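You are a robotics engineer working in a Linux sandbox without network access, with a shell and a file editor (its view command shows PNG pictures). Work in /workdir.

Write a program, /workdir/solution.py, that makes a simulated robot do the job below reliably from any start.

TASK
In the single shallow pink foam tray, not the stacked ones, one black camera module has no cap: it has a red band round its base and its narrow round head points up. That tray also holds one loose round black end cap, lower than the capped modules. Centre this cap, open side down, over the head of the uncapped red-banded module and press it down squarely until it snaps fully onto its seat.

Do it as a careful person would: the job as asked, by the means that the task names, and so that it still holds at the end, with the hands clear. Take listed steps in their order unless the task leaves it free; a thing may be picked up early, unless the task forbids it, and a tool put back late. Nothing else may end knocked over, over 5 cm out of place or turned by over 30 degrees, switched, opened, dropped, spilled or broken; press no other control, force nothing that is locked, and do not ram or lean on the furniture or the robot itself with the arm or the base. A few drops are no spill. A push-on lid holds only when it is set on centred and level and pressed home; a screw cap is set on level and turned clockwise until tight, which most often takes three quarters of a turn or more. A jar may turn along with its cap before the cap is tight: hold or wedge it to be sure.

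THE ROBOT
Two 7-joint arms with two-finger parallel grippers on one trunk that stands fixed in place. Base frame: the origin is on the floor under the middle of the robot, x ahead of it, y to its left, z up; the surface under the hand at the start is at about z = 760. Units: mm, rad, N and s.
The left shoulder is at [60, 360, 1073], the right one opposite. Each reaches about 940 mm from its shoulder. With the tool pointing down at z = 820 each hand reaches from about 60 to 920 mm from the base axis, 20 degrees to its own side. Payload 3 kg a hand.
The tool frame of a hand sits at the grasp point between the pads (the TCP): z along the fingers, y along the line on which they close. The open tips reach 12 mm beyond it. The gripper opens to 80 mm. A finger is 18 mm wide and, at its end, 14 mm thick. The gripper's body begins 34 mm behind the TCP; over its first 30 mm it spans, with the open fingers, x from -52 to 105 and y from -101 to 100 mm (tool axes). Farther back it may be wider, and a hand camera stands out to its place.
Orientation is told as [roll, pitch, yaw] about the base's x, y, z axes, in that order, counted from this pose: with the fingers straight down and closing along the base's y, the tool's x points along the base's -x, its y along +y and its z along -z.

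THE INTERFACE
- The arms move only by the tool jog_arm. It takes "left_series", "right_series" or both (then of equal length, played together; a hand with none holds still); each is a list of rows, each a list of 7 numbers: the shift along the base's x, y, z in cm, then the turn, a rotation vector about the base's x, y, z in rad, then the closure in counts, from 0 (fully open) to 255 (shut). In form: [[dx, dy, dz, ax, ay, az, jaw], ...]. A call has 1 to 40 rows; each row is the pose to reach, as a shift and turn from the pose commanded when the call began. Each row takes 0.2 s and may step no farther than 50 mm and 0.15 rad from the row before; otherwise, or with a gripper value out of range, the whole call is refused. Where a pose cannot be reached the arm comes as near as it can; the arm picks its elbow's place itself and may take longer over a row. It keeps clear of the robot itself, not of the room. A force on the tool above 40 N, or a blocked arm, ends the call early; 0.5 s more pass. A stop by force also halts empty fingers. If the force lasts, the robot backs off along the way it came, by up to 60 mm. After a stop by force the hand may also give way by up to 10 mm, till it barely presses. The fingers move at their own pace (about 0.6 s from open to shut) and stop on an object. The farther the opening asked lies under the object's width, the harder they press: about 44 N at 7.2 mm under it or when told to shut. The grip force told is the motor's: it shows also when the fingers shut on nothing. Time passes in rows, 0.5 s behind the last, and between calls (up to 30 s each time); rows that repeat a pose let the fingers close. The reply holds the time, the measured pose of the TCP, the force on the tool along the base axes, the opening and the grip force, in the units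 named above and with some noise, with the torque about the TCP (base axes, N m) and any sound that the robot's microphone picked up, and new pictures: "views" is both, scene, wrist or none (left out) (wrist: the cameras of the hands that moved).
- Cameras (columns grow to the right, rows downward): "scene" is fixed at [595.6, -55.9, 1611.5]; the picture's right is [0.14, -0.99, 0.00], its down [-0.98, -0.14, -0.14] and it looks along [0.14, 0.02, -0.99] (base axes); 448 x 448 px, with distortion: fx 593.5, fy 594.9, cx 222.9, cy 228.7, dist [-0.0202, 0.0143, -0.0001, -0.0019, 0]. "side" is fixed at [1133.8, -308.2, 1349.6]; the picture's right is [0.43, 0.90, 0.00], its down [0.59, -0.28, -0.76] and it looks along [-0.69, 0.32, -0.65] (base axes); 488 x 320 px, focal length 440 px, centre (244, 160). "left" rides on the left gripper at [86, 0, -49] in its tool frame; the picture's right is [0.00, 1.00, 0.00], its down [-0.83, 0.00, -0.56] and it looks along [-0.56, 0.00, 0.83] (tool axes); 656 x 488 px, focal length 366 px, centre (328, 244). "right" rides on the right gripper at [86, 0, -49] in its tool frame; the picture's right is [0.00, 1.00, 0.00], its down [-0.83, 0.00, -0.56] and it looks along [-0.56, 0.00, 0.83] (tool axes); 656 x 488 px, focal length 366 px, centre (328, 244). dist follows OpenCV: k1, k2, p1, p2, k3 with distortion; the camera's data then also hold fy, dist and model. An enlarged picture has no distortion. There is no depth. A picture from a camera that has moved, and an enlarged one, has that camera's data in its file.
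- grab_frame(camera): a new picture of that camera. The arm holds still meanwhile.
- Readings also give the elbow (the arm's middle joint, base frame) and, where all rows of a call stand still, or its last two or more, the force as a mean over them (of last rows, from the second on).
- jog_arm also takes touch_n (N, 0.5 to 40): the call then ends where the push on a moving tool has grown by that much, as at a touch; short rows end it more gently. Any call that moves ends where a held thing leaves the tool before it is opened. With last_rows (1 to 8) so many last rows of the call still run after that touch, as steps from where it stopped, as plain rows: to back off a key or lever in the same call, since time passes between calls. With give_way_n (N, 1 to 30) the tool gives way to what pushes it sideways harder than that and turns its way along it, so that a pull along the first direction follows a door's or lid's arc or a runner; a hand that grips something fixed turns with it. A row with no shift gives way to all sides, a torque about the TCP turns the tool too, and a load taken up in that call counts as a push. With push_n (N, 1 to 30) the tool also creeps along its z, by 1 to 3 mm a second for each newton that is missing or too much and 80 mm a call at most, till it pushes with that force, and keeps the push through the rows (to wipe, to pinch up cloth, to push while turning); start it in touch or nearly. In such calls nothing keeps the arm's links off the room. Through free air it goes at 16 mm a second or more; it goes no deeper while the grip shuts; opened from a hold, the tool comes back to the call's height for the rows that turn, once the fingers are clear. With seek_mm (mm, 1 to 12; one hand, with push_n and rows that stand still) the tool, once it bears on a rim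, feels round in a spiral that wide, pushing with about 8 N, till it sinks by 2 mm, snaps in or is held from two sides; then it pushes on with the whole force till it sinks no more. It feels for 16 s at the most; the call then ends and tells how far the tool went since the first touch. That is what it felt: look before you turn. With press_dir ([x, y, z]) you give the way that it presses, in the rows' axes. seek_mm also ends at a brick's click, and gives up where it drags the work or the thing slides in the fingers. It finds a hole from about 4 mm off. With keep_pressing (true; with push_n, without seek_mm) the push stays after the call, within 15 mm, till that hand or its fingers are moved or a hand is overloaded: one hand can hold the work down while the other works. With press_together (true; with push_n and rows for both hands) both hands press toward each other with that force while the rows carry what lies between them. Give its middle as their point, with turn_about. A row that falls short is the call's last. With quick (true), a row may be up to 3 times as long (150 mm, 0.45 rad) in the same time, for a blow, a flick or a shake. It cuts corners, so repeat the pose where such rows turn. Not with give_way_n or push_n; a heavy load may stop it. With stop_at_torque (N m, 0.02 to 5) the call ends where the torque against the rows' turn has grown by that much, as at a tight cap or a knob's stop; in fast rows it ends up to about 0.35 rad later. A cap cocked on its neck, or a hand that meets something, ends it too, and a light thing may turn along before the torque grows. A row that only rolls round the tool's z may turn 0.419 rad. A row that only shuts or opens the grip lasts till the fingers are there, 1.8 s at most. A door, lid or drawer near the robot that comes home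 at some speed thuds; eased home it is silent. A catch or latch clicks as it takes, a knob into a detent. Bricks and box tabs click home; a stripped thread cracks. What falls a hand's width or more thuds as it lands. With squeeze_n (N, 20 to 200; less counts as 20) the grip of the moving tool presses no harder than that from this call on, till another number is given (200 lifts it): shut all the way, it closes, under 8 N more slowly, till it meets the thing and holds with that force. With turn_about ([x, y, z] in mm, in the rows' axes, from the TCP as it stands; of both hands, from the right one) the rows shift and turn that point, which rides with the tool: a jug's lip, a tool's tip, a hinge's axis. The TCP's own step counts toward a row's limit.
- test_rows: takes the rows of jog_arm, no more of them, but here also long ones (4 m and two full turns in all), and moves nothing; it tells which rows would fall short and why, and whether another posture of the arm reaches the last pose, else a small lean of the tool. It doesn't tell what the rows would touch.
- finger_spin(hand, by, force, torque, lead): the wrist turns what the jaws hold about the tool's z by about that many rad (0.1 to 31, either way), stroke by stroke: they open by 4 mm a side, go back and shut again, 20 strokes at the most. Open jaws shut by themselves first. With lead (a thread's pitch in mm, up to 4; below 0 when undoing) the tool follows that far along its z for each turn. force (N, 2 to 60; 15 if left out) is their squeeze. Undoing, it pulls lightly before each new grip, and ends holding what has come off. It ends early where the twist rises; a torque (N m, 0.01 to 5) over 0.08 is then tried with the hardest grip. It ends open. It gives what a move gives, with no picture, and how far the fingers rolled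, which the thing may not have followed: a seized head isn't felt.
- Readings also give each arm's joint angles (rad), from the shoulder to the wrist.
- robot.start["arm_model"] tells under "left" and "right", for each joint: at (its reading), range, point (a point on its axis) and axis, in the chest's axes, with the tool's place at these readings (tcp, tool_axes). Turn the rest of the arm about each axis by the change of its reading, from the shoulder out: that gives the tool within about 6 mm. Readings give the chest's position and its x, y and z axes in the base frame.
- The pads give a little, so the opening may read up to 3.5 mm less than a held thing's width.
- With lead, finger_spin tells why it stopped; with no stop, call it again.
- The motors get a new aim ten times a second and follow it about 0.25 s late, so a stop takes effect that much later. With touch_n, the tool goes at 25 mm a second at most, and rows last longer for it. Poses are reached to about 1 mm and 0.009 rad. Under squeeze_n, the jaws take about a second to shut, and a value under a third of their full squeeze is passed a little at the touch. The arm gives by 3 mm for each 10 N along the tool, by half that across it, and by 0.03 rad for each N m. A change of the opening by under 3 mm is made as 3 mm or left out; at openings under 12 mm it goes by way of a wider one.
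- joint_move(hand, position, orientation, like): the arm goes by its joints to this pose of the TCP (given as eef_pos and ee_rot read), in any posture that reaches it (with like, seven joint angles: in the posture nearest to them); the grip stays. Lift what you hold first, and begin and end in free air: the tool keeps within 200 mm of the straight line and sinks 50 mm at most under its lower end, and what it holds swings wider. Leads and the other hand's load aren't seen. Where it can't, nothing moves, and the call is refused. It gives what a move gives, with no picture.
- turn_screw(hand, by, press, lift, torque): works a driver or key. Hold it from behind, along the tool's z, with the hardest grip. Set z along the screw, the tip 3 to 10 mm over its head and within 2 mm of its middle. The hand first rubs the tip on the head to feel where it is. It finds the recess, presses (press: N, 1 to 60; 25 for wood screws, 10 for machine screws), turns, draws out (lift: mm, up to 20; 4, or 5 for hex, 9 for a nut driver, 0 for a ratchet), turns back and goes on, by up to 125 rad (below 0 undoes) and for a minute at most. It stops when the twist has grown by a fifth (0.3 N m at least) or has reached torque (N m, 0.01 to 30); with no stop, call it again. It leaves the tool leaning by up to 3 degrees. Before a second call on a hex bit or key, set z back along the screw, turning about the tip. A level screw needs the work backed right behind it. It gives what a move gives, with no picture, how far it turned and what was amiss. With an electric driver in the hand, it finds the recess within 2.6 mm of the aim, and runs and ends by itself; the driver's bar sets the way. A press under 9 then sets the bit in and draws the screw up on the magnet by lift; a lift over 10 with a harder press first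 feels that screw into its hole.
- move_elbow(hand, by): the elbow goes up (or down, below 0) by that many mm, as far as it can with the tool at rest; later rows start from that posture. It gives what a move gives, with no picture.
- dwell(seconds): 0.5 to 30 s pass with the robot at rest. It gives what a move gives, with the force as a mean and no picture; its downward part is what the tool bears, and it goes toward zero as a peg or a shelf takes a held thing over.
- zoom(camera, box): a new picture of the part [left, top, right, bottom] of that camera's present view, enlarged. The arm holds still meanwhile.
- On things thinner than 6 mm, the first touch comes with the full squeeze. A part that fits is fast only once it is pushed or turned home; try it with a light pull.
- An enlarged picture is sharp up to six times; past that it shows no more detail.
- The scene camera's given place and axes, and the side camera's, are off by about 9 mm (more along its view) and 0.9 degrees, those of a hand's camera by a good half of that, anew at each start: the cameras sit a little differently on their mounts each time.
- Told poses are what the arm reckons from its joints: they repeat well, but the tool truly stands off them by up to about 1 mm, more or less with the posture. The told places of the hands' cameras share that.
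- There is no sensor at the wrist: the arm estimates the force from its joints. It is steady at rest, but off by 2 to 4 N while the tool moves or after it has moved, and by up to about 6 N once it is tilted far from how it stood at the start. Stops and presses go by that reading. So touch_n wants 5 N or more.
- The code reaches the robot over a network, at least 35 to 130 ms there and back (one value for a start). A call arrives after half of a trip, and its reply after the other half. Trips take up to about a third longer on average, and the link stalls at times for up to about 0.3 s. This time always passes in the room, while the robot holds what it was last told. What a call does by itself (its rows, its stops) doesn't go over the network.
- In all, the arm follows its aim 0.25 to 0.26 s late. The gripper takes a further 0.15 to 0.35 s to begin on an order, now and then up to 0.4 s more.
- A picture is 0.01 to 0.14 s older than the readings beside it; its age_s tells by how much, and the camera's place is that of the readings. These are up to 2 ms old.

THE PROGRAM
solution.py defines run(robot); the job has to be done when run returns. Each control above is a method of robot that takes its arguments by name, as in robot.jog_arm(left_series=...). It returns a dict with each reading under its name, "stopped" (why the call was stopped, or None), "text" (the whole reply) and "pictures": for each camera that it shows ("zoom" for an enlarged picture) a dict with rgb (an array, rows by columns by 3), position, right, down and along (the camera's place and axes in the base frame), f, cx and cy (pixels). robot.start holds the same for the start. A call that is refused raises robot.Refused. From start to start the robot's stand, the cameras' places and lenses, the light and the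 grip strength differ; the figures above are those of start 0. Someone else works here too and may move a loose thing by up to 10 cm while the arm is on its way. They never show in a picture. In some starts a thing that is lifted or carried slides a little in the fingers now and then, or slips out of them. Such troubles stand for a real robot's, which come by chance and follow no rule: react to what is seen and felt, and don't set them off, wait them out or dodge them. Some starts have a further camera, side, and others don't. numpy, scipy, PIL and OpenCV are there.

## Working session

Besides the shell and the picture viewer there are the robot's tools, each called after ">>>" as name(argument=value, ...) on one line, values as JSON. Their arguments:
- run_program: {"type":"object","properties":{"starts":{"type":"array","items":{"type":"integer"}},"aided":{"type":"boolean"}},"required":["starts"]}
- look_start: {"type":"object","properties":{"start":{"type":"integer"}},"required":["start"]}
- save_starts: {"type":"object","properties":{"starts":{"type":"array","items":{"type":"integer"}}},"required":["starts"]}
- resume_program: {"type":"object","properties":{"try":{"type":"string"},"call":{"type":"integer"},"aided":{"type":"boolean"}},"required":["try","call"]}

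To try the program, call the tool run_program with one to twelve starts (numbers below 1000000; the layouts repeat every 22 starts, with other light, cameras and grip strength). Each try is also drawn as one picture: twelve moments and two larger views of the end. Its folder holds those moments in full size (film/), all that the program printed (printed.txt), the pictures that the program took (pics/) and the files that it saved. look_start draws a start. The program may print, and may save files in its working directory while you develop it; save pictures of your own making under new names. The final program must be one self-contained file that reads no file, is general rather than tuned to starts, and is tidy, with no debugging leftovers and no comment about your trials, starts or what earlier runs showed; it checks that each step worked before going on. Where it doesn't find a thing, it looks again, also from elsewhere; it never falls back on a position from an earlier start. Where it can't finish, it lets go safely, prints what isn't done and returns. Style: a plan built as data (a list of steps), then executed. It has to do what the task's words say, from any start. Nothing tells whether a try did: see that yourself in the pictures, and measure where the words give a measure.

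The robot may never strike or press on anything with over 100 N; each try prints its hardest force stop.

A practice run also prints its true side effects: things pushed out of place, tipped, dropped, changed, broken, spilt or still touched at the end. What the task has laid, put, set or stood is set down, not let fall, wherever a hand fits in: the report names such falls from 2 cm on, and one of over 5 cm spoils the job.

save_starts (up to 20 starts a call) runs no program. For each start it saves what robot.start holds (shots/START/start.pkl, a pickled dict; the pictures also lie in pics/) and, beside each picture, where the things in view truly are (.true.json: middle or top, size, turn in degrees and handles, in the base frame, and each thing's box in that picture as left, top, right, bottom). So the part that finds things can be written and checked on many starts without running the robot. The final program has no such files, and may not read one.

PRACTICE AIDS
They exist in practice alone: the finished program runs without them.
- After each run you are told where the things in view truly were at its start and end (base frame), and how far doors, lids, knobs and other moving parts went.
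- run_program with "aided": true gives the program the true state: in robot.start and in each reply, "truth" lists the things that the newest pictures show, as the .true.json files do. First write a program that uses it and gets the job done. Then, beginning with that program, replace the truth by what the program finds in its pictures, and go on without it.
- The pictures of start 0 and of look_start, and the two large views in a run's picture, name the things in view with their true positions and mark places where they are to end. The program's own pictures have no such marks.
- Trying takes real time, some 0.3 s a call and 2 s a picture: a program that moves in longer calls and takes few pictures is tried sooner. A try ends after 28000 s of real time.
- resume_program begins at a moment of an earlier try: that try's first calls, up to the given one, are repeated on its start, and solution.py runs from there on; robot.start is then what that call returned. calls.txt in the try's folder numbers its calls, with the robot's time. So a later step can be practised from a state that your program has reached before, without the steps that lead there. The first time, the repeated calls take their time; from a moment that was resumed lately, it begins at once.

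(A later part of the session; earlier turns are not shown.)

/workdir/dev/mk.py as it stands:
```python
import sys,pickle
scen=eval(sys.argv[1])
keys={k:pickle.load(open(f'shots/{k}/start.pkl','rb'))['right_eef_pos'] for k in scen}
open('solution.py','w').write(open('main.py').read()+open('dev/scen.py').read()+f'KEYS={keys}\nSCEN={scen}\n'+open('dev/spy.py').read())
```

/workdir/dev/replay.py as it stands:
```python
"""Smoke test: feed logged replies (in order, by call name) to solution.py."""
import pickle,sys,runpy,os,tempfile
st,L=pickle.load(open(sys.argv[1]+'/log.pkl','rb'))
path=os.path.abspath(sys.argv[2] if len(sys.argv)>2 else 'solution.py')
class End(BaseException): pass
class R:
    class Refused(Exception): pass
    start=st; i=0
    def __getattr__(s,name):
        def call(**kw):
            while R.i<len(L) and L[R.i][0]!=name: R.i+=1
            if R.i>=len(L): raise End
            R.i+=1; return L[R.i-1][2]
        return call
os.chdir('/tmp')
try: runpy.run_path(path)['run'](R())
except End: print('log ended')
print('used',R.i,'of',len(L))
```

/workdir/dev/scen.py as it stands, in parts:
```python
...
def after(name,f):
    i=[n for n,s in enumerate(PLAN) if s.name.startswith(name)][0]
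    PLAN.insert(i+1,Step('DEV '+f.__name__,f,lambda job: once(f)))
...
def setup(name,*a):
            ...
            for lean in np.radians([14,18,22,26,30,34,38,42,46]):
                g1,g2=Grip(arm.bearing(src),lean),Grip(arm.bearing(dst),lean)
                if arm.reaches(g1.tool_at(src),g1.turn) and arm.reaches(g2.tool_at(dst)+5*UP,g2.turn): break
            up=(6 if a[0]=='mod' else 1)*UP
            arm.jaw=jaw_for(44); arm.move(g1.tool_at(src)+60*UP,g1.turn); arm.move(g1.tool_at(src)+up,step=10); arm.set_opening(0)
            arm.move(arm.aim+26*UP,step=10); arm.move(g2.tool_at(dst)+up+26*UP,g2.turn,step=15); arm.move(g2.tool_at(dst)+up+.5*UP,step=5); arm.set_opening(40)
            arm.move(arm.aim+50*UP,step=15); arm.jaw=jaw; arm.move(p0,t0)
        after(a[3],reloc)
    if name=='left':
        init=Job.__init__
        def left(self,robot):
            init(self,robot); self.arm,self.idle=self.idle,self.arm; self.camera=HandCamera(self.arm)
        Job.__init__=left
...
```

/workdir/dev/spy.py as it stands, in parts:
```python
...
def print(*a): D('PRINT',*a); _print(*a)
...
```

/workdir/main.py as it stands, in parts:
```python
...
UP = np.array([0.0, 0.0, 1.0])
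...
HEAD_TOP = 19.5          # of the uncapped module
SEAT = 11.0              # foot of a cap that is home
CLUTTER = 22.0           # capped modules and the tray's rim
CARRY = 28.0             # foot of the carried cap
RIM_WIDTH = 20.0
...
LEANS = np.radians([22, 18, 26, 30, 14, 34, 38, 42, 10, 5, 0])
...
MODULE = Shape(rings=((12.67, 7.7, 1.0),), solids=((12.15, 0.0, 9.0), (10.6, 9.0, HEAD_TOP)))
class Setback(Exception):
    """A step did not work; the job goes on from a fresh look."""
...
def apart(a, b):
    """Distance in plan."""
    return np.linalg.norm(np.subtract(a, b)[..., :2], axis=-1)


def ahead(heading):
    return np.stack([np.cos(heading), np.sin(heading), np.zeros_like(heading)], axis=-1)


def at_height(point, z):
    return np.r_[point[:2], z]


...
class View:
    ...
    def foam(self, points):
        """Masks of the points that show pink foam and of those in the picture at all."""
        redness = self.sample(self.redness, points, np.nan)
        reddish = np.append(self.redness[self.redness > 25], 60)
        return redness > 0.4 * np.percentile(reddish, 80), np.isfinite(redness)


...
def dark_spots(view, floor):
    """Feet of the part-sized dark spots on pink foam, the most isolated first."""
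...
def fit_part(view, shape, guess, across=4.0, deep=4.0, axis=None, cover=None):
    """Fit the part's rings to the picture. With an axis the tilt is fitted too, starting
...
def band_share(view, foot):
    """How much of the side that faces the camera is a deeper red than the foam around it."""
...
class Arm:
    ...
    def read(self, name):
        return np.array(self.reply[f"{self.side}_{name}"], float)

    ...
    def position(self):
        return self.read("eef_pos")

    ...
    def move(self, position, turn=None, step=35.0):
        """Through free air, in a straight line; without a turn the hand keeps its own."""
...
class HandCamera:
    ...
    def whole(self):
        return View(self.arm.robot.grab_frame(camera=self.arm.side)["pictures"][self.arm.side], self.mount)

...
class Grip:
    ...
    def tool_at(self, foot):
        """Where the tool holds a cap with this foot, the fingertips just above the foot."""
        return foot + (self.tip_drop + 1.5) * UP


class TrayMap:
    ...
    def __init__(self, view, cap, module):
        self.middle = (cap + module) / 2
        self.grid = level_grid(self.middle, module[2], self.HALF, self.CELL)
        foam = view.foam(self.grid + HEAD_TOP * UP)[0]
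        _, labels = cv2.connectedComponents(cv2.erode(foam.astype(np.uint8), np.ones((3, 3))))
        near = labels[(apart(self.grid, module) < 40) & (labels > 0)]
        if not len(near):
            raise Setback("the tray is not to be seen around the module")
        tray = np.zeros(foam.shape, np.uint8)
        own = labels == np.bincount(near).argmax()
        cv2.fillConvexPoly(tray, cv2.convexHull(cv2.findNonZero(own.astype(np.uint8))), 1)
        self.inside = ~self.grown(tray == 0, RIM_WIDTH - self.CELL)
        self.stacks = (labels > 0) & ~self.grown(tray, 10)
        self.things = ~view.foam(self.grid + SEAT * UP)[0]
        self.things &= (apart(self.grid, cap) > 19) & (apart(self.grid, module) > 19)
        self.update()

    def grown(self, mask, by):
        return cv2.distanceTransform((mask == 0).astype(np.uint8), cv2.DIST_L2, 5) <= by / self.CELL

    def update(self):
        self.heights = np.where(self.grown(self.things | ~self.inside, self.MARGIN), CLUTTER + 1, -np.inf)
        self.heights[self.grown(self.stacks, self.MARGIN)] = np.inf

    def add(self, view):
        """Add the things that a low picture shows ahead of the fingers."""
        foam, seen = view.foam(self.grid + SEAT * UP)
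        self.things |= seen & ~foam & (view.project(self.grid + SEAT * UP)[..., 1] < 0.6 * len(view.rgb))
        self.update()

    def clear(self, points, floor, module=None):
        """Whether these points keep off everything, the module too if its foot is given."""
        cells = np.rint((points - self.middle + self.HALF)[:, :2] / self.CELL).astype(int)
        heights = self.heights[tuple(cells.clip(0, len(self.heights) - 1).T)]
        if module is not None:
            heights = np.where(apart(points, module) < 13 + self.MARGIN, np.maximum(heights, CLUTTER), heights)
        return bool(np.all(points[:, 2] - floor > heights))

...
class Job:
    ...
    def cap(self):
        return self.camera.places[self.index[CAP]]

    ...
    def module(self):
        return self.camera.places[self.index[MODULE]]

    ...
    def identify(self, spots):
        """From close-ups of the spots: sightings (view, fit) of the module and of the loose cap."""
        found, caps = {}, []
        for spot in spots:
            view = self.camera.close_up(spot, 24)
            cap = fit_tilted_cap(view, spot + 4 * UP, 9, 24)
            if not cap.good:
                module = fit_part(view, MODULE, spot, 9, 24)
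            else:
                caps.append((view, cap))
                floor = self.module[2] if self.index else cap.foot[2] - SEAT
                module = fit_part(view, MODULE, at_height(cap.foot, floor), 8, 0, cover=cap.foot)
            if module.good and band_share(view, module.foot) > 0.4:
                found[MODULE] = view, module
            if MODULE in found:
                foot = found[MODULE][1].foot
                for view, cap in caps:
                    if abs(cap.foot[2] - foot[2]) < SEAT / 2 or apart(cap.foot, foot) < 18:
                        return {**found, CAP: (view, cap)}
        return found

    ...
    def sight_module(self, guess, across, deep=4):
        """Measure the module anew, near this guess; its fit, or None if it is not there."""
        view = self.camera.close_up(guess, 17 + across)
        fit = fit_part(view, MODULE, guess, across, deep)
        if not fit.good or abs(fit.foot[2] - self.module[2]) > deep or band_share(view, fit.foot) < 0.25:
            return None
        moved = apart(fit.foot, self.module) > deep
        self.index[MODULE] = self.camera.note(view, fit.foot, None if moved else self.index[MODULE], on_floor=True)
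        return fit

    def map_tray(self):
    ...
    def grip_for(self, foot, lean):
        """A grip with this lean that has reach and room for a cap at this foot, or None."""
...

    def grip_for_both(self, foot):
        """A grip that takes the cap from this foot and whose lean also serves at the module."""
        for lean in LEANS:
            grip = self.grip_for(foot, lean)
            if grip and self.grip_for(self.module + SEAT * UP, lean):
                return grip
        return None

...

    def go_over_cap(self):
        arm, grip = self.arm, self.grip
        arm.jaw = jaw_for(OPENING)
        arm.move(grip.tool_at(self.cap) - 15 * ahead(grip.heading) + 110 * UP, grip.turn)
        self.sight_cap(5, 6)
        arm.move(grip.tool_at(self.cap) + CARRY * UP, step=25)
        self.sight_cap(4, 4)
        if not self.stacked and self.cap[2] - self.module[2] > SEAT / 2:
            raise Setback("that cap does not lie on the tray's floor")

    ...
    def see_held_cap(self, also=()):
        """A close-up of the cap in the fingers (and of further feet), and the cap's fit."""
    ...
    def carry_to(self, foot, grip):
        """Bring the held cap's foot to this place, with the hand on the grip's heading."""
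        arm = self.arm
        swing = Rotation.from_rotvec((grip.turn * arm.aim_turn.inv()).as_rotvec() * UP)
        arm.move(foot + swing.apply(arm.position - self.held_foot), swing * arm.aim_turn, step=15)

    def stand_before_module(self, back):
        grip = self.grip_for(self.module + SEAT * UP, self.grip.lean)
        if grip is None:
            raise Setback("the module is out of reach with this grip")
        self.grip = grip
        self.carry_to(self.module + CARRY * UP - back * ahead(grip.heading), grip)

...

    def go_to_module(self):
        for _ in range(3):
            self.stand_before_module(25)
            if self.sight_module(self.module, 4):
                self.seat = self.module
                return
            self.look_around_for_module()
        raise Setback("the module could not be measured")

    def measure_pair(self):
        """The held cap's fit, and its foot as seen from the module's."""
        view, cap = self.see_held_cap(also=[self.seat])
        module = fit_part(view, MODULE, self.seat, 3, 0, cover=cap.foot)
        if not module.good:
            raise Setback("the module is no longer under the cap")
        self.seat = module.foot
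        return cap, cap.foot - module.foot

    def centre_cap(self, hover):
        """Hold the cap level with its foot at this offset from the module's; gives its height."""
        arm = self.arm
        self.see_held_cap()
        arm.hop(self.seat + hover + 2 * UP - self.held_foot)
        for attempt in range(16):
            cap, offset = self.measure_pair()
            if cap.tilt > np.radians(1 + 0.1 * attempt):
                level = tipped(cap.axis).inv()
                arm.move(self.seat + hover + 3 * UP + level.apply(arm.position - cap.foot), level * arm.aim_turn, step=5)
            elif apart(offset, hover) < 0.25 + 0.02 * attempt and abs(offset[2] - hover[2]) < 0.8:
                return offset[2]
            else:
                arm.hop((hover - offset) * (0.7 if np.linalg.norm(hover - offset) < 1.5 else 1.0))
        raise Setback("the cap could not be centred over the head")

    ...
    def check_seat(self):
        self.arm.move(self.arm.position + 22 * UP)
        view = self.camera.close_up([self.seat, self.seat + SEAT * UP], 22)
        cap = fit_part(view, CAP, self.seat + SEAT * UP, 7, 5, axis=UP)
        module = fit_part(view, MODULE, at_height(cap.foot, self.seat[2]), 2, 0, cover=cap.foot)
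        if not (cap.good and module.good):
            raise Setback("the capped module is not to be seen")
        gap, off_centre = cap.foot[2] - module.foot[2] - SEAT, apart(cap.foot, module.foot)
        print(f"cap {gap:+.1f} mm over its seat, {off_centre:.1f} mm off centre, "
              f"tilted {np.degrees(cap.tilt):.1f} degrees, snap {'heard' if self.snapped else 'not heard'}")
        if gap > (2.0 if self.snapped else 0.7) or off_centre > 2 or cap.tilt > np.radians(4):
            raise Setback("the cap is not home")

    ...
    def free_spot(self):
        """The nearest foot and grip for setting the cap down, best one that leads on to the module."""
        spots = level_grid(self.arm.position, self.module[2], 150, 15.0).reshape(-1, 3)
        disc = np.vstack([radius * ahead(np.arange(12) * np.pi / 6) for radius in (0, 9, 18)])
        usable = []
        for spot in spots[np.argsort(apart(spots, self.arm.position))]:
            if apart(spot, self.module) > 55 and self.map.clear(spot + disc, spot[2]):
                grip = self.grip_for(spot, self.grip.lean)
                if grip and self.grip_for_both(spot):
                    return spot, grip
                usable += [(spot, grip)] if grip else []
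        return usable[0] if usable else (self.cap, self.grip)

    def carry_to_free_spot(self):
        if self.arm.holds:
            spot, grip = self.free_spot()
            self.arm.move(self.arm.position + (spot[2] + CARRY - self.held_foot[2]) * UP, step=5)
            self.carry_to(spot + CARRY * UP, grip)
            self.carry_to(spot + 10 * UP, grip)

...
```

View /workdir/dev/b.png

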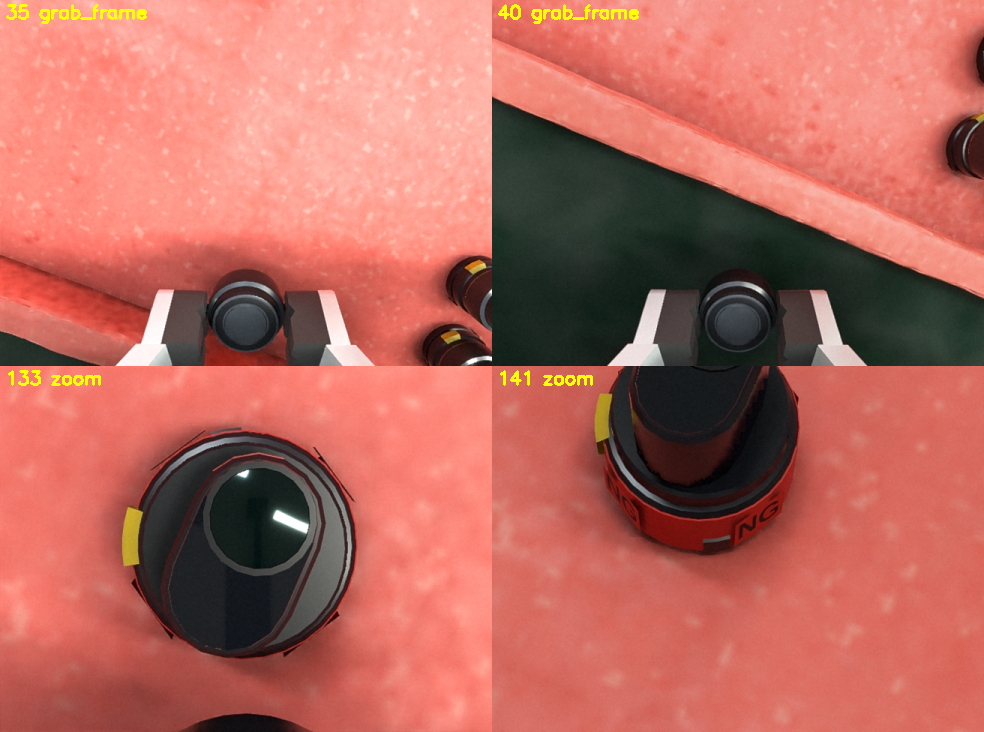

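View /workdir/dev/a.png

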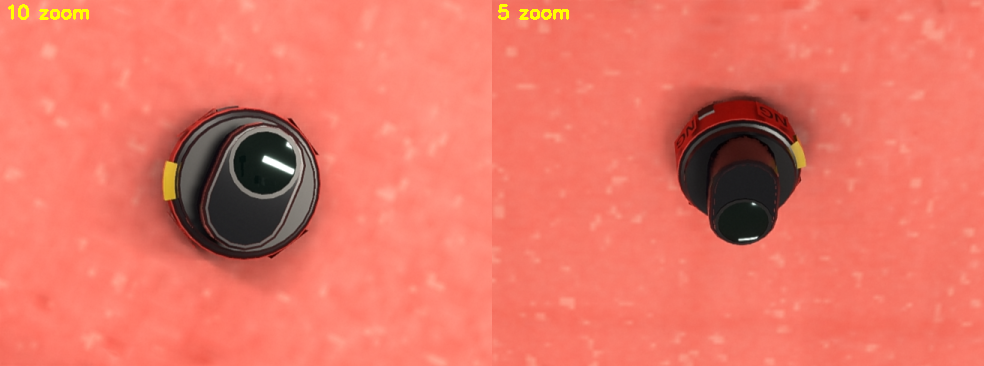

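```bash
cd /workdir && python - <<'E'
s=open('main.py').read()
def rep(a,b,n=1):
    global s
    assert s.count(a)>=1,a
    s=s.replace(a,b)
def between(a,b,new):
    global s
    i=s.index(a); j=s.index(b,i); s=s[:i]+new+s[j:]
rep('''        if not fit.good or abs(fit.foot[2] - self.module[2]) > deep or band_share(view, fit.foot) < 0.25:
            return None
''','''        band_in_view = apart(view.position, fit.foot) > 0.4 * (view.position[2] - fit.foot[2])
        if (fit.quality < 0.6 or abs(fit.foot[2] - self.module[2]) > deep
                or band_in_view and band_share(view, fit.foot) < 0.25):
            return False
''')
rep('''None if moved else self.index[MODULE], on_floor=True)
        return fit
''','''None if moved else self.index[MODULE], on_floor=True)
        return True
''')
rep('''near this guess; its fit, or None if it is not there."""''','''near this guess; tells whether it is there."""''')
between('    def grip_for_both(','    def go_over_cap(','''    def first_grip(self, foot, leans):
        return next(filter(None, (self.grip_for(foot, lean) for lean in leans)), None)

    def leans_for_module(self):
        return [lean for lean in LEANS if self.grip_for(self.module + SEAT * UP, lean)]

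    def choose_grip(self):
        """Best a grip whose lean also serves at the module; with another the cap is set down on the way."""
        leans = self.leans_for_module()
        if not leans:
            raise Setback("the hand has no room or no reach at the module")
        grip = self.first_grip(self.cap, [*leans, *LEANS])
        if grip is None:
            raise Setback("the hand has no room or no reach at the cap")
        self.grip = grip

''')
between('    def stand_before_module(','    def measure_pair(','''    def go_to_module(self):
        for _ in range(3):
            grip = self.grip_for(self.module + SEAT * UP, self.grip.lean)
            if grip is None:
                raise Setback("the module is out of reach with this grip")
            self.carry_to(self.module + CARRY * UP - 25 * ahead(grip.heading), grip)
            if self.sight_module(self.module, 4):
                self.grip, self.seat = grip, self.module
                return
            spots = dark_spots(self.camera.whole(), self.module[2])
            if not any(self.sight_module(spot, 7) for spot in spots[:4] if apart(spot, self.module) < 130):
                break
        raise Setback("the module is no longer where it was")

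''')
rep('''            cap, offset = self.measure_pair()
            if offset[2] < SEAT + 3 and cap.tilt < np.radians(4):
                self.over_head = True
                return
            if not slipped and abs(offset[2] - HEAD_TOP) < 1.5:
                self.seat = self.seat + (offset[2] - HEAD_TOP) * UP
            self.arm.move(self.arm.position + (HEAD_TOP + 3 - offset[2]) * UP, step=3)
''','''            _, cap = self.see_held_cap()
            height = cap.foot[2] - self.seat[2]
            if height < SEAT + 3 and cap.tilt < np.radians(4):
                self.over_head = True
                return
            if not slipped and abs(height - HEAD_TOP) < 1.5:
                self.seat = self.seat + (height - HEAD_TOP) * UP     # a touch on the head tells its height
            self.arm.move(self.arm.position + (HEAD_TOP + 3 - height) * UP, step=3)
''')
between('''        module = fit_part(view, MODULE, at_height(cap.foot, self.seat[2]), 2, 0, cover=cap.foot)''','''            raise Setback("the cap is not home")''','''        if not cap.good:
            raise Setback("the cap is not to be seen on the module")
        gap = cap.foot[2] - self.seat[2] - SEAT
        print(f"cap {gap:+.1f} mm over its seat, tilted {np.degrees(cap.tilt):.1f} degrees, "
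              f"snap {'heard' if self.snapped else 'not heard'}")
        if abs(gap) > (2.0 if self.snapped else 0.7) or cap.tilt > np.radians(4):
''')
between('''        usable = []
''','    def carry_to_free_spot','''        leans, usable = self.leans_for_module(), []
        for spot in spots[np.argsort(apart(spots, self.arm.position))]:
            if apart(spot, self.module) > 55 and self.map.clear(spot + disc, spot[2]):
                grip = self.grip_for(spot, self.grip.lean)
                if grip and all(self.first_grip(spot + aside, leans) for aside in disc[12:24:3]):
                    return spot, grip
                usable += [(spot, grip)] if grip else []
        return usable[0] if usable else (self.cap, self.grip)

''')
between('    def add(self, view):','    def clear(self, points','')
between('''        self.inside = ~self.grown(''','    def grown(','''        things = ~view.foam(self.grid + SEAT * UP)[0] & (apart(self.grid, cap) > 19) & (apart(self.grid, module) > 19)
        rim = self.grown(tray == 0, RIM_WIDTH - self.CELL)
        stacks = (labels > 0) & ~self.grown(tray, 10)
        self.heights = np.where(self.grown(things | rim, self.MARGIN), CLUTTER + 1, -np.inf)
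        self.heights[self.grown(stacks, self.MARGIN)] = np.inf

''')
between('    def update(self):','    def clear(self, points','')
open('main.py','w').write(s)
s=open('dev/scen.py').read()
rep("    if name=='left':","""    if name=='direct':
        def direct(job):
            g=job.grip; p=job.cap if a[0]=='cap' else job.module; p0,t0=job.arm.aim,job.arm.aim_turn
            job.arm.move(g.tool_at(p)+42*UP-15*ahead(g.heading),g.turn); job.arm.move(p0,t0)
        after('choose a grip',direct)
    if name=='left':""")
open('dev/scen.py','w').write(s)
E
python dev/mk.py "{2:('direct','cap'),4:('direct','mod'),5:('reloc','mod',88,35,'choose a grip')}" && timeout 250 python dev/replay.py runs/014_start2 2>&1 | tail -1; cp main.py /tmp/m.py; timeout 250 python dev/replay.py runs/014_start2 /tmp/m.py 2>&1 | tail -3
```

```text
used 60 of 60
cap +0.3 mm over its seat, tilted 0.4 degrees, snap heard
done: the cap is snapped onto the red-banded module
used 60 of 60
```

```bash
cd /workdir; cat main.py
```

```text
"""Snap the loose end cap onto the uncapped, red-banded camera module.

The hand camera measures both parts by fitting their circular edges, and the sightings
also calibrate its mount. The hand leans outward for reach, turned round so that the
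camera stays clear of the tray. PLAN, at the end of the file, lists the steps.
Units: mm, rad, N.
"""
from dataclasses import dataclass
from typing import Callable, NamedTuple

import cv2
import numpy as np
from scipy.ndimage import gaussian_filter1d, map_coordinates, maximum_filter
from scipy.optimize import least_squares
from scipy.spatial.transform import Rotation

UP = np.array([0.0, 0.0, 1.0])
TOOL_DOWN = Rotation.from_matrix(np.diag([-1.0, 1.0, -1.0]))

# Heights: the tray's floor as a first guess, the others over that floor.
FLOOR_GUESS = 768.0
HEAD_TOP = 19.5          # of the uncapped module
SEAT = 11.0              # foot of a cap that is home
CLUTTER = 22.0           # capped modules and the tray's rim
CARRY = 28.0             # foot of the carried cap
RIM_WIDTH = 20.0

LOOK_HEIGHT = 1000.0     # of the tool when it looks over the tray
OPENING = 38.0
SHUT = 255
LEANS = np.radians([22, 18, 26, 30, 14, 34, 38, 42, 10, 5, 0])
SWINGS = np.radians([0, -10, 10, -20, 20, -30, 30, -45, 45, -60, -75, -90])
ASIDES = 0.35 * np.array([(0, 0), (0, 0), (0, 0), (1, 0), (-1, 0), (0, 1), (0, -1), (0, 0),
                          (1.5, 1.5), (-1.5, -1.5), (1.5, -1.5), (-1.5, 1.5)])
PRESS_FORCES = (16, 22, 28)
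ROUNDS = 8


@dataclass(frozen=True)
class Shape:
    """A round part: the circles (radius, height, weight) at which the picture turns
    redder outward, and the cylinders (radius, foot, top) that can hide them."""
    rings: tuple
    solids: tuple


CAP = Shape(rings=((12.2, 0.0, 0.4), (12.2, 7.07, 1.0), (10.14, 10.8, 1.0)),
            solids=((12.18, 0.0, 7.07), (10.12, 7.07, 10.8)))
MODULE = Shape(rings=((12.67, 7.7, 1.0),), solids=((12.15, 0.0, 9.0), (10.6, 9.0, HEAD_TOP)))


class Setback(Exception):
    """A step did not work; the job goes on from a fresh look."""


def unit(v):
    return v / np.linalg.norm(v, axis=-1, keepdims=True)


def apart(a, b):
    """Distance in plan."""
    return np.linalg.norm(np.subtract(a, b)[..., :2], axis=-1)


def ahead(heading):
    return np.stack([np.cos(heading), np.sin(heading), np.zeros_like(heading)], axis=-1)


def at_height(point, z):
    return np.r_[point[:2], z]


def jaw_for(width):
    return SHUT * (1 - width / 80)


def tipped(axis):
    """The shortest turn that takes the vertical to this axis."""
    return Rotation.from_rotvec(np.cross(UP, axis) / np.sinc(np.arccos(min(axis[2], 1.0)) / np.pi))


# ------------------------------------------------------------------------------ pictures

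def mounted(told, mount):
    """A camera's told place and axes, corrected by a shift and a turn in its own axes."""
    position, axes = told
    return position + axes @ mount[:3], axes @ Rotation.from_rotvec(mount[3:]).as_matrix()


def told_place(picture):
    axes = np.column_stack([picture[key] for key in ("right", "down", "along")])
    return np.array(picture["position"], float), Rotation.from_matrix(axes).as_matrix()


class View:
    """A picture, freed of distortion, with its camera."""

    def __init__(self, picture, mount=np.zeros(6)):
        self.rgb, self.f = np.ascontiguousarray(picture["rgb"]), picture["f"]
        self.centre = np.array([picture["cx"], picture["cy"]])
        if "dist" in picture:
            lens, ideal = (np.array([[self.f, 0, self.centre[0]], [0, fy, self.centre[1]], [0, 0, 1]])
                           for fy in (picture["fy"], self.f))
            self.rgb = cv2.undistort(self.rgb, lens, np.array(picture["dist"], float), None, ideal)
        self.told = told_place(picture)
        self.position, self.axes = mounted(self.told, mount)
        self.redness = self.rgb[..., 0].astype(np.float32) - self.rgb[..., 1]

    def local(self, points):
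        return (points - self.position) @ self.axes

    def project(self, points):
        local = self.local(points)
        return self.centre + self.f * local[..., :2] / np.maximum(local[..., 2:], 1.0)

    def px_per_mm(self, point):
        return self.f / self.local(point)[2]

    def sample(self, image, points, outside):
        pixels = self.project(points) - 0.5
        return map_coordinates(image, [pixels[..., 1], pixels[..., 0]], order=1, cval=outside)

    def foam(self, points):
        """Masks of the points that show pink foam and of those in the picture at all."""
        redness = self.sample(self.redness, points, np.nan)
        reddish = np.append(self.redness[self.redness > 25], 60)
        return redness > 0.4 * np.percentile(reddish, 80), np.isfinite(redness)


def level_grid(middle, z, half, cell):
    steps = np.arange(-half, half + 1, cell)
    x, y = np.meshgrid(middle[0] + steps, middle[1] + steps, indexing="ij")
    return np.dstack([x, y, np.full_like(x, z)])


def dark_spots(view, floor):
    """Feet of the part-sized dark spots on pink foam, the most isolated first."""
    cell = 2.0
    grid = level_grid((650.0, 0.0), floor + SEAT, 600, cell)
    foam, seen = view.foam(grid)
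    radius = cv2.distanceTransform((seen & ~foam).astype(np.uint8), cv2.DIST_L2, 5) * cell
    radius = cv2.GaussianBlur(radius, (0, 0), 1.0)
    ring = 28 * ahead(np.arange(24) * np.pi / 12)
    spots = []
    for middle in grid[(radius == maximum_filter(radius, 9)) & (radius > 5) & (radius < 17)]:
        share = view.foam(middle + ring)[0].mean()
        if share > 0.4 and all(apart(middle, other) > 15 for _, other in spots):
            spots.append((share, middle - SEAT * UP))
    return [foot for _, foot in sorted(spots, key=lambda spot: -spot[0])]


# ------------------------------------------------------------------------- ring fitting

@dataclass
class Fit:
    foot: np.ndarray     # middle of the part's underside
    axis: np.ndarray
    quality: float       # share of the ring points that lie on an edge

    @property
    def good(self):
        return self.quality > 0.45

    @property
    def tilt(self):
        return tipped(self.axis).magnitude()


def hidden(points, eye, solids):
    """Which points lie behind the upright cylinders, which stand on the origin."""
    ray = (eye - points) / (eye - points)[:, 2:]
    behind = np.zeros(len(points), bool)
    for radius, foot, top in solids:
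        for height in np.linspace(foot, top, 16):
            rise = height - points[:, 2]
            behind |= (rise > 0.3) & (apart(points + rise[:, None] * ray, 0) < radius + 0.02 * rise)
    return behind


def outline(view, shape, foot, axis, count, cover):
    """The visible ring points in the part's axes, their outward normals in the picture and
    their weights. cover is the foot of a cap that hides some of them, or None."""
    radial = np.tile(ahead(np.arange(count) * 2 * np.pi / count), (len(shape.rings), 1))
    radius, height, weight = np.repeat(np.array(shape.rings), count, axis=0).T
    points, turn = radial * radius[:, None] + UP * height[:, None], tipped(axis)
    world = foot + turn.apply(points)
    seen = ~hidden(points, turn.inv().apply(view.position - foot), shape.solids)
    if cover is not None:
        seen &= ~hidden(world - cover, view.position - cover, ((12.7, 0.0, 11.0),))
    pixels = view.project(world)
    along = unit(view.project(world + 0.1 * turn.apply(np.cross(UP, radial))) - pixels)
    normals = np.column_stack([-along[:, 1], along[:, 0]])
    outward = view.project(world + 0.1 * turn.apply(radial)) - pixels
    normals *= np.sign(np.sum(normals * outward, axis=1))[:, None]
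    return points[seen], normals[seen], weight[seen]


def search(view, shape, guess, axis, across, deep, cover):
    """The place near the guess at which the rings best match the picture's slopes."""
    points, normals, weight = outline(view, shape, guess, axis, 48, cover)
    points, scale = points @ tipped(axis).as_matrix().T, view.px_per_mm(guess)
    slope = np.dstack(np.gradient(cv2.GaussianBlur(view.redness, (0, 0), 0.3 * scale))[::-1]) * scale
    slope = np.pad(slope / (np.linalg.norm(slope, axis=2, keepdims=True) + 15), ((1, 1), (1, 1), (0, 0)))
    ray = unit(guess - view.position)
    first = unit(np.cross(ray, view.axes[:, 1]))
    steps = np.arange(-across, across + 0.1, 0.5)
    plane = guess + (steps[:, None, None] * first + steps[:, None] * np.cross(ray, first)).reshape(-1, 3)
    best, place = -np.inf, guess
    for depth in np.linspace(-deep, deep, 2 * int(np.ceil(deep * scale / (0.025 * view.f))) + 1):
        pixels = view.project((plane + depth * ray)[:, None] + points).astype(int) + 1
        found = slope[pixels[..., 1].clip(0, len(slope) - 1), pixels[..., 0].clip(0, slope.shape[1] - 1)]
        score = (found * normals).sum(axis=2) @ weight
        if score.max() > best:
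            best, place = score.max(), plane[score.argmax()] + depth * ray
    return place


def find_edges(view, pixels, normals, scale, width):
    """For each pixel: how far along its normal the redness rises most, and whether it does."""
    steps = np.arange(-width * scale - 2, width * scale + 2.1, 0.5)
    along = np.column_stack([-normals[:, 1], normals[:, 0]])[:, None, None]
    grid = (pixels[:, None, None] - 0.5 + steps[:, None, None] * normals[:, None, None]
            + np.linspace(-0.25, 0.25, 5)[:, None] * scale * along)
    profile = map_coordinates(view.redness, [grid[..., 1], grid[..., 0]], order=1, cval=np.nan).mean(axis=2)
    rise = np.nan_to_num(gaussian_filter1d(profile, 2.5, axis=1, order=1, mode="nearest"))
    rows = np.arange(len(pixels))
    peak = (rise * np.exp(-0.5 * (steps / (width * scale)) ** 2)).argmax(axis=1).clip(2, len(steps) - 3)
    peak += np.stack([rise[rows, peak + k] for k in (-1, 0, 1)]).argmax(axis=0) - 1
    before, top, after = (rise[rows, peak + k] for k in (-1, 0, 1))
    offset = steps[peak] + 0.25 * (before - after) / np.minimum(before - 2 * top + after, -1e-6)
    return offset, (top >= before) & (top >= after) & (top > 0.5)


def fit_part(view, shape, guess, across=4.0, deep=4.0, axis=None, cover=None):
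    """Fit the part's rings to the picture. With an axis the tilt is fitted too, starting
    from that; with deep = 0 the part keeps the height of the guess."""
    free = [0, 1] + ([2] if deep else []) + ([] if axis is None else [3, 4])
    axis = UP if axis is None else axis
    foot = search(view, shape, guess, axis, across, deep, cover)
    if not deep:
        foot = foot + (foot - view.position) * (guess[2] - foot[2]) / (foot[2] - view.position[2])
    state, scale, quality = np.r_[foot, axis[:2] / axis[2]], view.px_per_mm(foot), 0.0

    def pose(values):
        full = state.copy()
        full[free] = values
        return full[:3], unit(np.r_[full[3:], 1.0])

    def misfit(values):
        at, up = pose(values)
        return np.sum((view.project(at + tipped(up).apply(points)) - edges) * normals, axis=1)[found] / scale

    for width in (0.8, 0.5, 0.35, 0.25):
        points, normals, weight = outline(view, shape, foot, axis, 120, cover)
        pixels = view.project(foot + points @ tipped(axis).as_matrix().T)
        offset, found = find_edges(view, pixels, normals, scale, width)
        if found.sum() < 12:
            return Fit(foot, axis, 0.0)
        edges = pixels + offset[:, None] * normals
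        state[free] = least_squares(lambda values: misfit(values) * weight[found], state[free],
                                    loss="cauchy", f_scale=width / 5, x_scale="jac", max_nfev=15).x
        foot, axis = pose(state[free])
        if np.linalg.norm(foot - guess) > 2 * (across + deep) + 3:
            return Fit(guess, UP, 0.0)
        quality = weight[found][np.abs(misfit(state[free])) < 0.12].sum() / weight.sum()
    return Fit(foot, axis, quality)


def fit_tilted_cap(view, guess, across, deep):
    """The best fit of a cap that may lean to any side."""
    fits = [fit_part(view, CAP, guess, across, deep, axis=UP)]
    if fits[0].quality < 0.55:
        fits += [fit_part(view, CAP, guess, across, deep, axis=unit(UP + slant * ahead(heading)))
                 for slant in (0.17, 0.38) for heading in np.arange(6) * np.pi / 3]
    return max(fits, key=lambda fit: fit.quality)


def band_share(view, foot):
    """How much of the side that faces the camera is a deeper red than the foam around it."""
    facing = np.arctan2(*(view.position - foot)[1::-1])
    band = foot + 12.67 * ahead(facing + np.linspace(-0.8, 0.8, 25)) + np.linspace(2, 6, 5)[:, None, None] * UP
    around = foot + 17 * ahead(facing + np.linspace(-1.6, 1.6, 25))
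    red, green = (view.rgb[..., k].astype(np.float32) + 8 for k in (0, 1))
    paleness = np.nanmedian(view.sample(green / red, around, 0.5))
    redness = np.nanmedian(view.sample(view.redness, around, 80))
    return np.mean((view.sample(green / red, band, 1) < 0.7 * paleness)
                   & (view.sample(view.redness, band, 0) > 0.55 * redness))


# -------------------------------------------------------------------------------- robot

class Arm:
    """Moves of one arm. Rows count from the pose last commanded, which is kept as the aim.
    A turn is counted from the fingers-down pose, as the robot tells it."""

    def __init__(self, robot, side):
        self.robot, self.side, self.reply, self.jaw = robot, side, robot.start, 0.0
        self.aim, self.aim_turn = self.position, self.turn
        self.inward = 1 if side == "right" else -1
        model = robot.start["arm_model"][side]
        shoulder, elbow, wrist = (np.array(model["point"][k]) for k in (1, 3, 4))
        self.shoulder = shoulder + robot.start["chest position"]
        self.span = np.linalg.norm(elbow - shoulder) + np.linalg.norm(wrist - elbow)
        wrist = np.array(model["tool_axes"]) @ (wrist - model["tcp"])
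        self.wrist_back, self.wrist_aside = -wrist[2], np.hypot(*wrist[:2])

    def read(self, name):
        return np.array(self.reply[f"{self.side}_{name}"], float)

    @property
    def position(self):
        return self.read("eef_pos")

    @property
    def turn(self):
        return Rotation.from_euler("xyz", self.read("ee_rot"))

    @property
    def holds(self):
        return self.jaw == SHUT and self.read("grip_width") > 8

    def bearing(self, point):
        return np.arctan2(*(point - self.shoulder)[1::-1])

    def reaches(self, position, turn):
        axis = (turn * TOOL_DOWN).apply(UP)
        flange = position - self.wrist_back * axis - self.shoulder
        stretch = np.hypot(flange @ axis, np.linalg.norm(np.cross(flange, axis)) - self.wrist_aside)
        return stretch < self.span - 7

    def angles(self, turn):
        """Roll, pitch and yaw, the yaw counted the way round that the wrist can go."""
        roll, pitch, yaw = turn.as_euler("xyz")
        return np.array([roll, pitch, self.inward * ((self.inward * yaw + 1.2) % (2 * np.pi) - 1.2)])

    def jog(self, positions, turns=None, **options):
        """Through these poses, one a row; tells why that was stopped, or None."""
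< truncated lines 339-565 >
...ve(at_height(idle.position, max(idle.position[2], LOOK_HEIGHT)))
            idle.move(rest)

    def identify(self, spots):
        """From close-ups of the spots: sightings (view, fit) of the module and of the loose cap."""
        found, caps = {}, []
        for spot in spots:
            view = self.camera.close_up(spot, 24)
            cap = fit_tilted_cap(view, spot + 4 * UP, 9, 24)
            if not cap.good:
                module = fit_part(view, MODULE, spot, 9, 24)
            else:
                caps.append((view, cap))
                floor = self.module[2] if self.index else cap.foot[2] - SEAT
                module = fit_part(view, MODULE, at_height(cap.foot, floor), 8, 0, cover=cap.foot)
            if module.good and band_share(view, module.foot) > 0.4:
                found[MODULE] = view, module
            if MODULE in found:
                foot = found[MODULE][1].foot
                for view, cap in caps:
                    if abs(cap.foot[2] - foot[2]) < SEAT / 2 or apart(cap.foot, foot) < 18:
                        return {**found, CAP: (view, cap)}
        return found

    def find_parts(self):
        arm, camera = self.arm, self.camera
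        known = [(self.cap + self.module) / 2] if self.index else []
        for point in known + self.look_points:
            stand = at_height(point, LOOK_HEIGHT) - [110, 40 * arm.inward, 0]
            while not arm.reaches(stand, Rotation.identity()):
                stand -= 10 * ahead(arm.bearing(stand))
            self.withdraw()
            arm.move(stand, Rotation.identity())
            spots = [spot for spot in dark_spots(camera.whole(), camera.floor) if apart(spot, arm.shoulder) < 950]
            found = self.identify(spots[:10])
            if len(found) == 2:
                self.index = {shape: camera.note(view, fit.foot, on_floor=shape is MODULE)
                              for shape, (view, fit) in found.items()}
                return
        raise Setback("the uncapped module and the loose cap were not both found")

    def sight_cap(self, across, deep):
        """Measure the resting cap anew, near where it was."""
        view = self.camera.close_up(self.cap, 17 + across)
        fit = fit_tilted_cap(view, self.cap, across, deep) if self.stacked else fit_part(view, CAP, self.cap, across, deep)
        if not fit.good:
            raise Setback("the cap is no longer where it was")
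        self.camera.note(view, fit.foot, self.index[CAP])
        return fit

    def sight_module(self, guess, across, deep=4):
        """Measure the module anew, near this guess; tells whether it is there."""
        view = self.camera.close_up(guess, 17 + across)
        fit = fit_part(view, MODULE, guess, across, deep)
        band_in_view = apart(view.position, fit.foot) > 0.4 * (view.position[2] - fit.foot[2])
        if (fit.quality < 0.6 or abs(fit.foot[2] - self.module[2]) > deep
                or band_in_view and band_share(view, fit.foot) < 0.25):
            return False
        moved = apart(fit.foot, self.module) > deep
        self.index[MODULE] = self.camera.note(view, fit.foot, None if moved else self.index[MODULE], on_floor=True)
        return True

    def map_tray(self):
        middle = (self.cap + self.module) / 2
        grip = Grip(self.arm.bearing(middle), np.radians(30))
        self.arm.move(at_height(middle, LOOK_HEIGHT - 40) - 60 * ahead(grip.heading), grip.turn)
        self.sight_cap(24, 20)
        if not self.stacked and not self.sight_module(self.module, 9, 10):
            raise Setback("the module is no longer where it was")
        self.map = TrayMap(self.camera.whole(), self.cap, self.module)

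    # Picking the cap up

    def grip_for(self, foot, lean):
        """A grip with this lean that has reach and room for a cap at this foot, or None."""
        beside = self.module if apart(foot, self.module) >= 18 else None
        for swing in SWINGS:
            grip = Grip(self.arm.bearing(foot) + swing * self.arm.inward, lean)
            if self.arm.reaches(grip.tool_at(foot), grip.turn) and self.map.fits(grip, foot, self.module[2], beside):
                return grip
        return None

    def first_grip(self, foot, leans):
        return next(filter(None, (self.grip_for(foot, lean) for lean in leans)), None)

    def leans_for_module(self):
        return [lean for lean in LEANS if self.grip_for(self.module + SEAT * UP, lean)]

    def choose_grip(self):
        """Best a grip whose lean also serves at the module; with another the cap is set down on the way."""
        leans = self.leans_for_module()
        if not leans:
            raise Setback("the hand has no room or no reach at the module")
        grip = self.first_grip(self.cap, [*leans, *LEANS])
        if grip is None:
            raise Setback("the hand has no room or no reach at the cap")
        self.grip = grip

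    def go_over_cap(self):
        arm, grip = self.arm, self.grip
        arm.jaw = jaw_for(OPENING)
        arm.move(grip.tool_at(self.cap) - 15 * ahead(grip.heading) + 110 * UP, grip.turn)
        self.sight_cap(5, 6)
        arm.move(grip.tool_at(self.cap) + CARRY * UP, step=25)
        self.sight_cap(4, 4)
        if not self.stacked and self.cap[2] - self.module[2] > SEAT / 2:
            raise Setback("that cap does not lie on the tray's floor")

    def grasp_cap(self):
        arm, grip = self.arm, self.grip
        arm.move(grip.tool_at(self.cap) + 8 * UP, step=10)
        cap = self.sight_cap(3, 3)
        self.seat = self.module
        self.over_head = self.stacked and cap.foot[2] - self.module[2] < SEAT + 3 and cap.tilt < np.radians(4)
        if not self.stacked:
            touched = arm.feel_down(20, force=6)
            floor = arm.position[2] - grip.tip_drop
            if not touched or abs(floor - self.cap[2]) > 7:
                raise Setback("the fingers did not meet the tray's floor")
            self.camera.note_floor(floor, self.index[CAP])
        arm.hop(grip.tool_at(self.cap) - arm.aim)
        position, axes = self.camera.place()
        self.held = (self.cap - position) @ axes
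        arm.set_opening(0)
        if not 19 < arm.read("grip_width") < 28:
            arm.set_opening(OPENING)
            raise Setback("the fingers did not close on the cap")

    def see_held_cap(self, also=()):
        """A close-up of the cap in the fingers (and of further feet), and the cap's fit."""
        if not self.arm.holds:
            raise Setback("the cap slipped out of the fingers")
        view = self.camera.close_up([self.held_foot, *also], 18)
        cap = fit_tilted_cap(view, self.held_foot, 6, 6)
        if not cap.good or cap.tilt > np.radians(9):
            raise Setback("the cap sits askew in the fingers")
        self.held = view.local(cap.foot)
        return view, cap

    def lift_cap(self):
        start = self.arm.position
        self.arm.move(start + (self.module[2] + CARRY - self.cap[2]) * UP, step=8)
        view, cap = self.see_held_cap()
        if self.stacked and band_share(view, cap.foot - (SEAT + 1) * cap.axis) > 0.6:
            self.arm.feel_down(self.arm.position[2] - start[2] + 2, force=6)
            self.over_head = True

    # Setting it on

    def carry_to(self, foot, grip):
        """Bring the held cap's foot to this place, with the hand on the grip's heading."""
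        arm = self.arm
        swing = Rotation.from_rotvec((grip.turn * arm.aim_turn.inv()).as_rotvec() * UP)
        arm.move(foot + swing.apply(arm.position - self.held_foot), swing * arm.aim_turn, step=15)

    def go_to_module(self):
        for _ in range(3):
            grip = self.grip_for(self.module + SEAT * UP, self.grip.lean)
            if grip is None:
                raise Setback("the module is out of reach with this grip")
            self.carry_to(self.module + CARRY * UP - 25 * ahead(grip.heading), grip)
            if self.sight_module(self.module, 4):
                self.grip, self.seat = grip, self.module
                return
            spots = dark_spots(self.camera.whole(), self.module[2])
            if not any(self.sight_module(spot, 7) for spot in spots[:4] if apart(spot, self.module) < 130):
                break
        raise Setback("the module is no longer where it was")

    def measure_pair(self):
        """The held cap's fit, and its foot as seen from the module's."""
        view, cap = self.see_held_cap(also=[self.seat])
        module = fit_part(view, MODULE, self.seat, 3, 0, cover=cap.foot)
        if not module.good:
            raise Setback("the module is no longer under the cap")
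        self.seat = module.foot
        return cap, cap.foot - module.foot

    def centre_cap(self, hover):
        """Hold the cap level with its foot at this offset from the module's; gives its height."""
        arm = self.arm
        self.see_held_cap()
        arm.hop(self.seat + hover + 2 * UP - self.held_foot)
        for attempt in range(16):
            cap, offset = self.measure_pair()
            if cap.tilt > np.radians(1 + 0.1 * attempt):
                level = tipped(cap.axis).inv()
                arm.move(self.seat + hover + 3 * UP + level.apply(arm.position - cap.foot), level * arm.aim_turn, step=5)
            elif apart(offset, hover) < 0.25 + 0.02 * attempt and abs(offset[2] - hover[2]) < 0.8:
                return offset[2]
            else:
                arm.hop((hover - offset) * (0.7 if np.linalg.norm(hover - offset) < 1.5 else 1.0))
        raise Setback("the cap could not be centred over the head")

    def slips_over_head(self, height):
        """Lower the cap in small steps. The arm falls behind its aim if the rim lands on the head."""
        arm = self.arm
        for depth in (height - HEAD_TOP + 1.5, 1, 1, 1):
            if arm.feel_down(depth, force=6) or arm.position[2] - arm.aim[2] > 1:
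                return False
        arm.feel_down(HEAD_TOP - 4.5 - SEAT, force=6)
        return True

    def set_cap_on(self):
        for aside in ASIDES:
            slipped = self.slips_over_head(self.centre_cap(np.r_[aside, HEAD_TOP + 1.8]))
            _, cap = self.see_held_cap()
            height = cap.foot[2] - self.seat[2]
            if height < SEAT + 3 and cap.tilt < np.radians(4):
                self.over_head = True
                return
            if not slipped and abs(height - HEAD_TOP) < 1.5:
                self.seat = self.seat + (height - HEAD_TOP) * UP     # a touch on the head tells its height
            self.arm.move(self.arm.position + (HEAD_TOP + 3 - height) * UP, step=3)
        raise Setback("the cap does not go over the head")

    def press_cap_home(self):
        for force in PRESS_FORCES:
            self.arm.stand_still(8, push_n=force, press_dir=[0, 0, -1])
            self.snapped = "snap" in str(self.arm.reply.get("heard"))
            if self.snapped:
                break
        self.arm.set_opening(OPENING)

    def check_seat(self):
        self.arm.move(self.arm.position + 22 * UP)
        view = self.camera.close_up([self.seat, self.seat + SEAT * UP], 22)
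        cap = fit_part(view, CAP, self.seat + SEAT * UP, 7, 5, axis=UP)
        if not cap.good:
            raise Setback("the cap is not to be seen on the module")
        gap = cap.foot[2] - self.seat[2] - SEAT
        print(f"cap {gap:+.1f} mm over its seat, tilted {np.degrees(cap.tilt):.1f} degrees, "
              f"snap {'heard' if self.snapped else 'not heard'}")
        if abs(gap) > (2.0 if self.snapped else 0.7) or cap.tilt > np.radians(4):
            raise Setback("the cap is not home")

    # Letting go

    def free_spot(self):
        """The nearest foot and grip for setting the cap down, best one that leads on to the module."""
        spots = level_grid(self.arm.position, self.module[2], 150, 15.0).reshape(-1, 3)
        disc = np.vstack([radius * ahead(np.arange(12) * np.pi / 6) for radius in (0, 9, 18)])
        leans, usable = self.leans_for_module(), []
        for spot in spots[np.argsort(apart(spots, self.arm.position))]:
            if apart(spot, self.module) > 55 and self.map.clear(spot + disc, spot[2]):
                grip = self.grip_for(spot, self.grip.lean)
                if grip and all(self.first_grip(spot + aside, leans) for aside in disc[12:24:3]):
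                    return spot, grip
                usable += [(spot, grip)] if grip else []
        return usable[0] if usable else (self.cap, self.grip)

    def carry_to_free_spot(self):
        if self.arm.holds:
            spot, grip = self.free_spot()
            self.arm.move(self.arm.position + (spot[2] + CARRY - self.held_foot[2]) * UP, step=5)
            self.carry_to(spot + CARRY * UP, grip)
            self.carry_to(spot + 10 * UP, grip)

    def set_cap_down(self):
        if self.arm.holds:
            self.arm.feel_down(CARRY + 10, force=5)
            self.arm.move(self.arm.position + UP)

    def open_fingers(self):
        self.arm.set_opening(OPENING)

    def wait(self):
        self.arm.stand_still()

    def withdraw(self):
        arm = self.arm
        rise = LOOK_HEIGHT - 60 - arm.position[2]
        if rise > 5:
            end = arm.position + rise * (UP - 0.3 * ahead(arm.bearing(arm.position)))
            arm.move(arm.position + min(25, rise) * UP, step=10)
            arm.move(end)


class Step(NamedTuple):
    name: str
    action: Callable
    needed: Callable = lambda job: True


PLAN = [
    Step("park the idle arm", Job.park_idle_arm),
    Step("find the module and the loose cap", Job.find_parts),
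    Step("map the tray from above", Job.map_tray),
    Step("choose a grip", Job.choose_grip),
    Step("go over the cap", Job.go_over_cap),
    Step("grasp the cap", Job.grasp_cap),
    Step("lift the cap", Job.lift_cap, Job.cap_is_off),
    Step("carry the cap to the module", Job.go_to_module, Job.cap_is_off),
    Step("centre the cap and set it over the head", Job.set_cap_on, Job.cap_is_off),
    Step("press the cap home and open the fingers", Job.press_cap_home),
    Step("confirm that the cap is seated", Job.check_seat),
]

LET_GO = [
    Step("come to rest", Job.wait),
    Step("carry the cap to free floor", Job.carry_to_free_spot),
    Step("set the cap down", Job.set_cap_down),
    Step("open the fingers", Job.open_fingers),
    Step("take the hand away", Job.withdraw),
]


def run(robot):
    job = Job(robot)

    def works(step):
        try:
            if step.needed(job):
                step.action(job)
            return True
        except (Setback, robot.Refused) as setback:
            print(f"could not {step.name}: {setback}")
            return False

    for _ in range(ROUNDS):
        done = all(works(step) for step in PLAN)
        for step in LET_GO:
            works(step)
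        if done:
            print("done: the cap is snapped onto the red-banded module")
            return
    print("not done: the cap is not known to be snapped onto the red-banded module")
```

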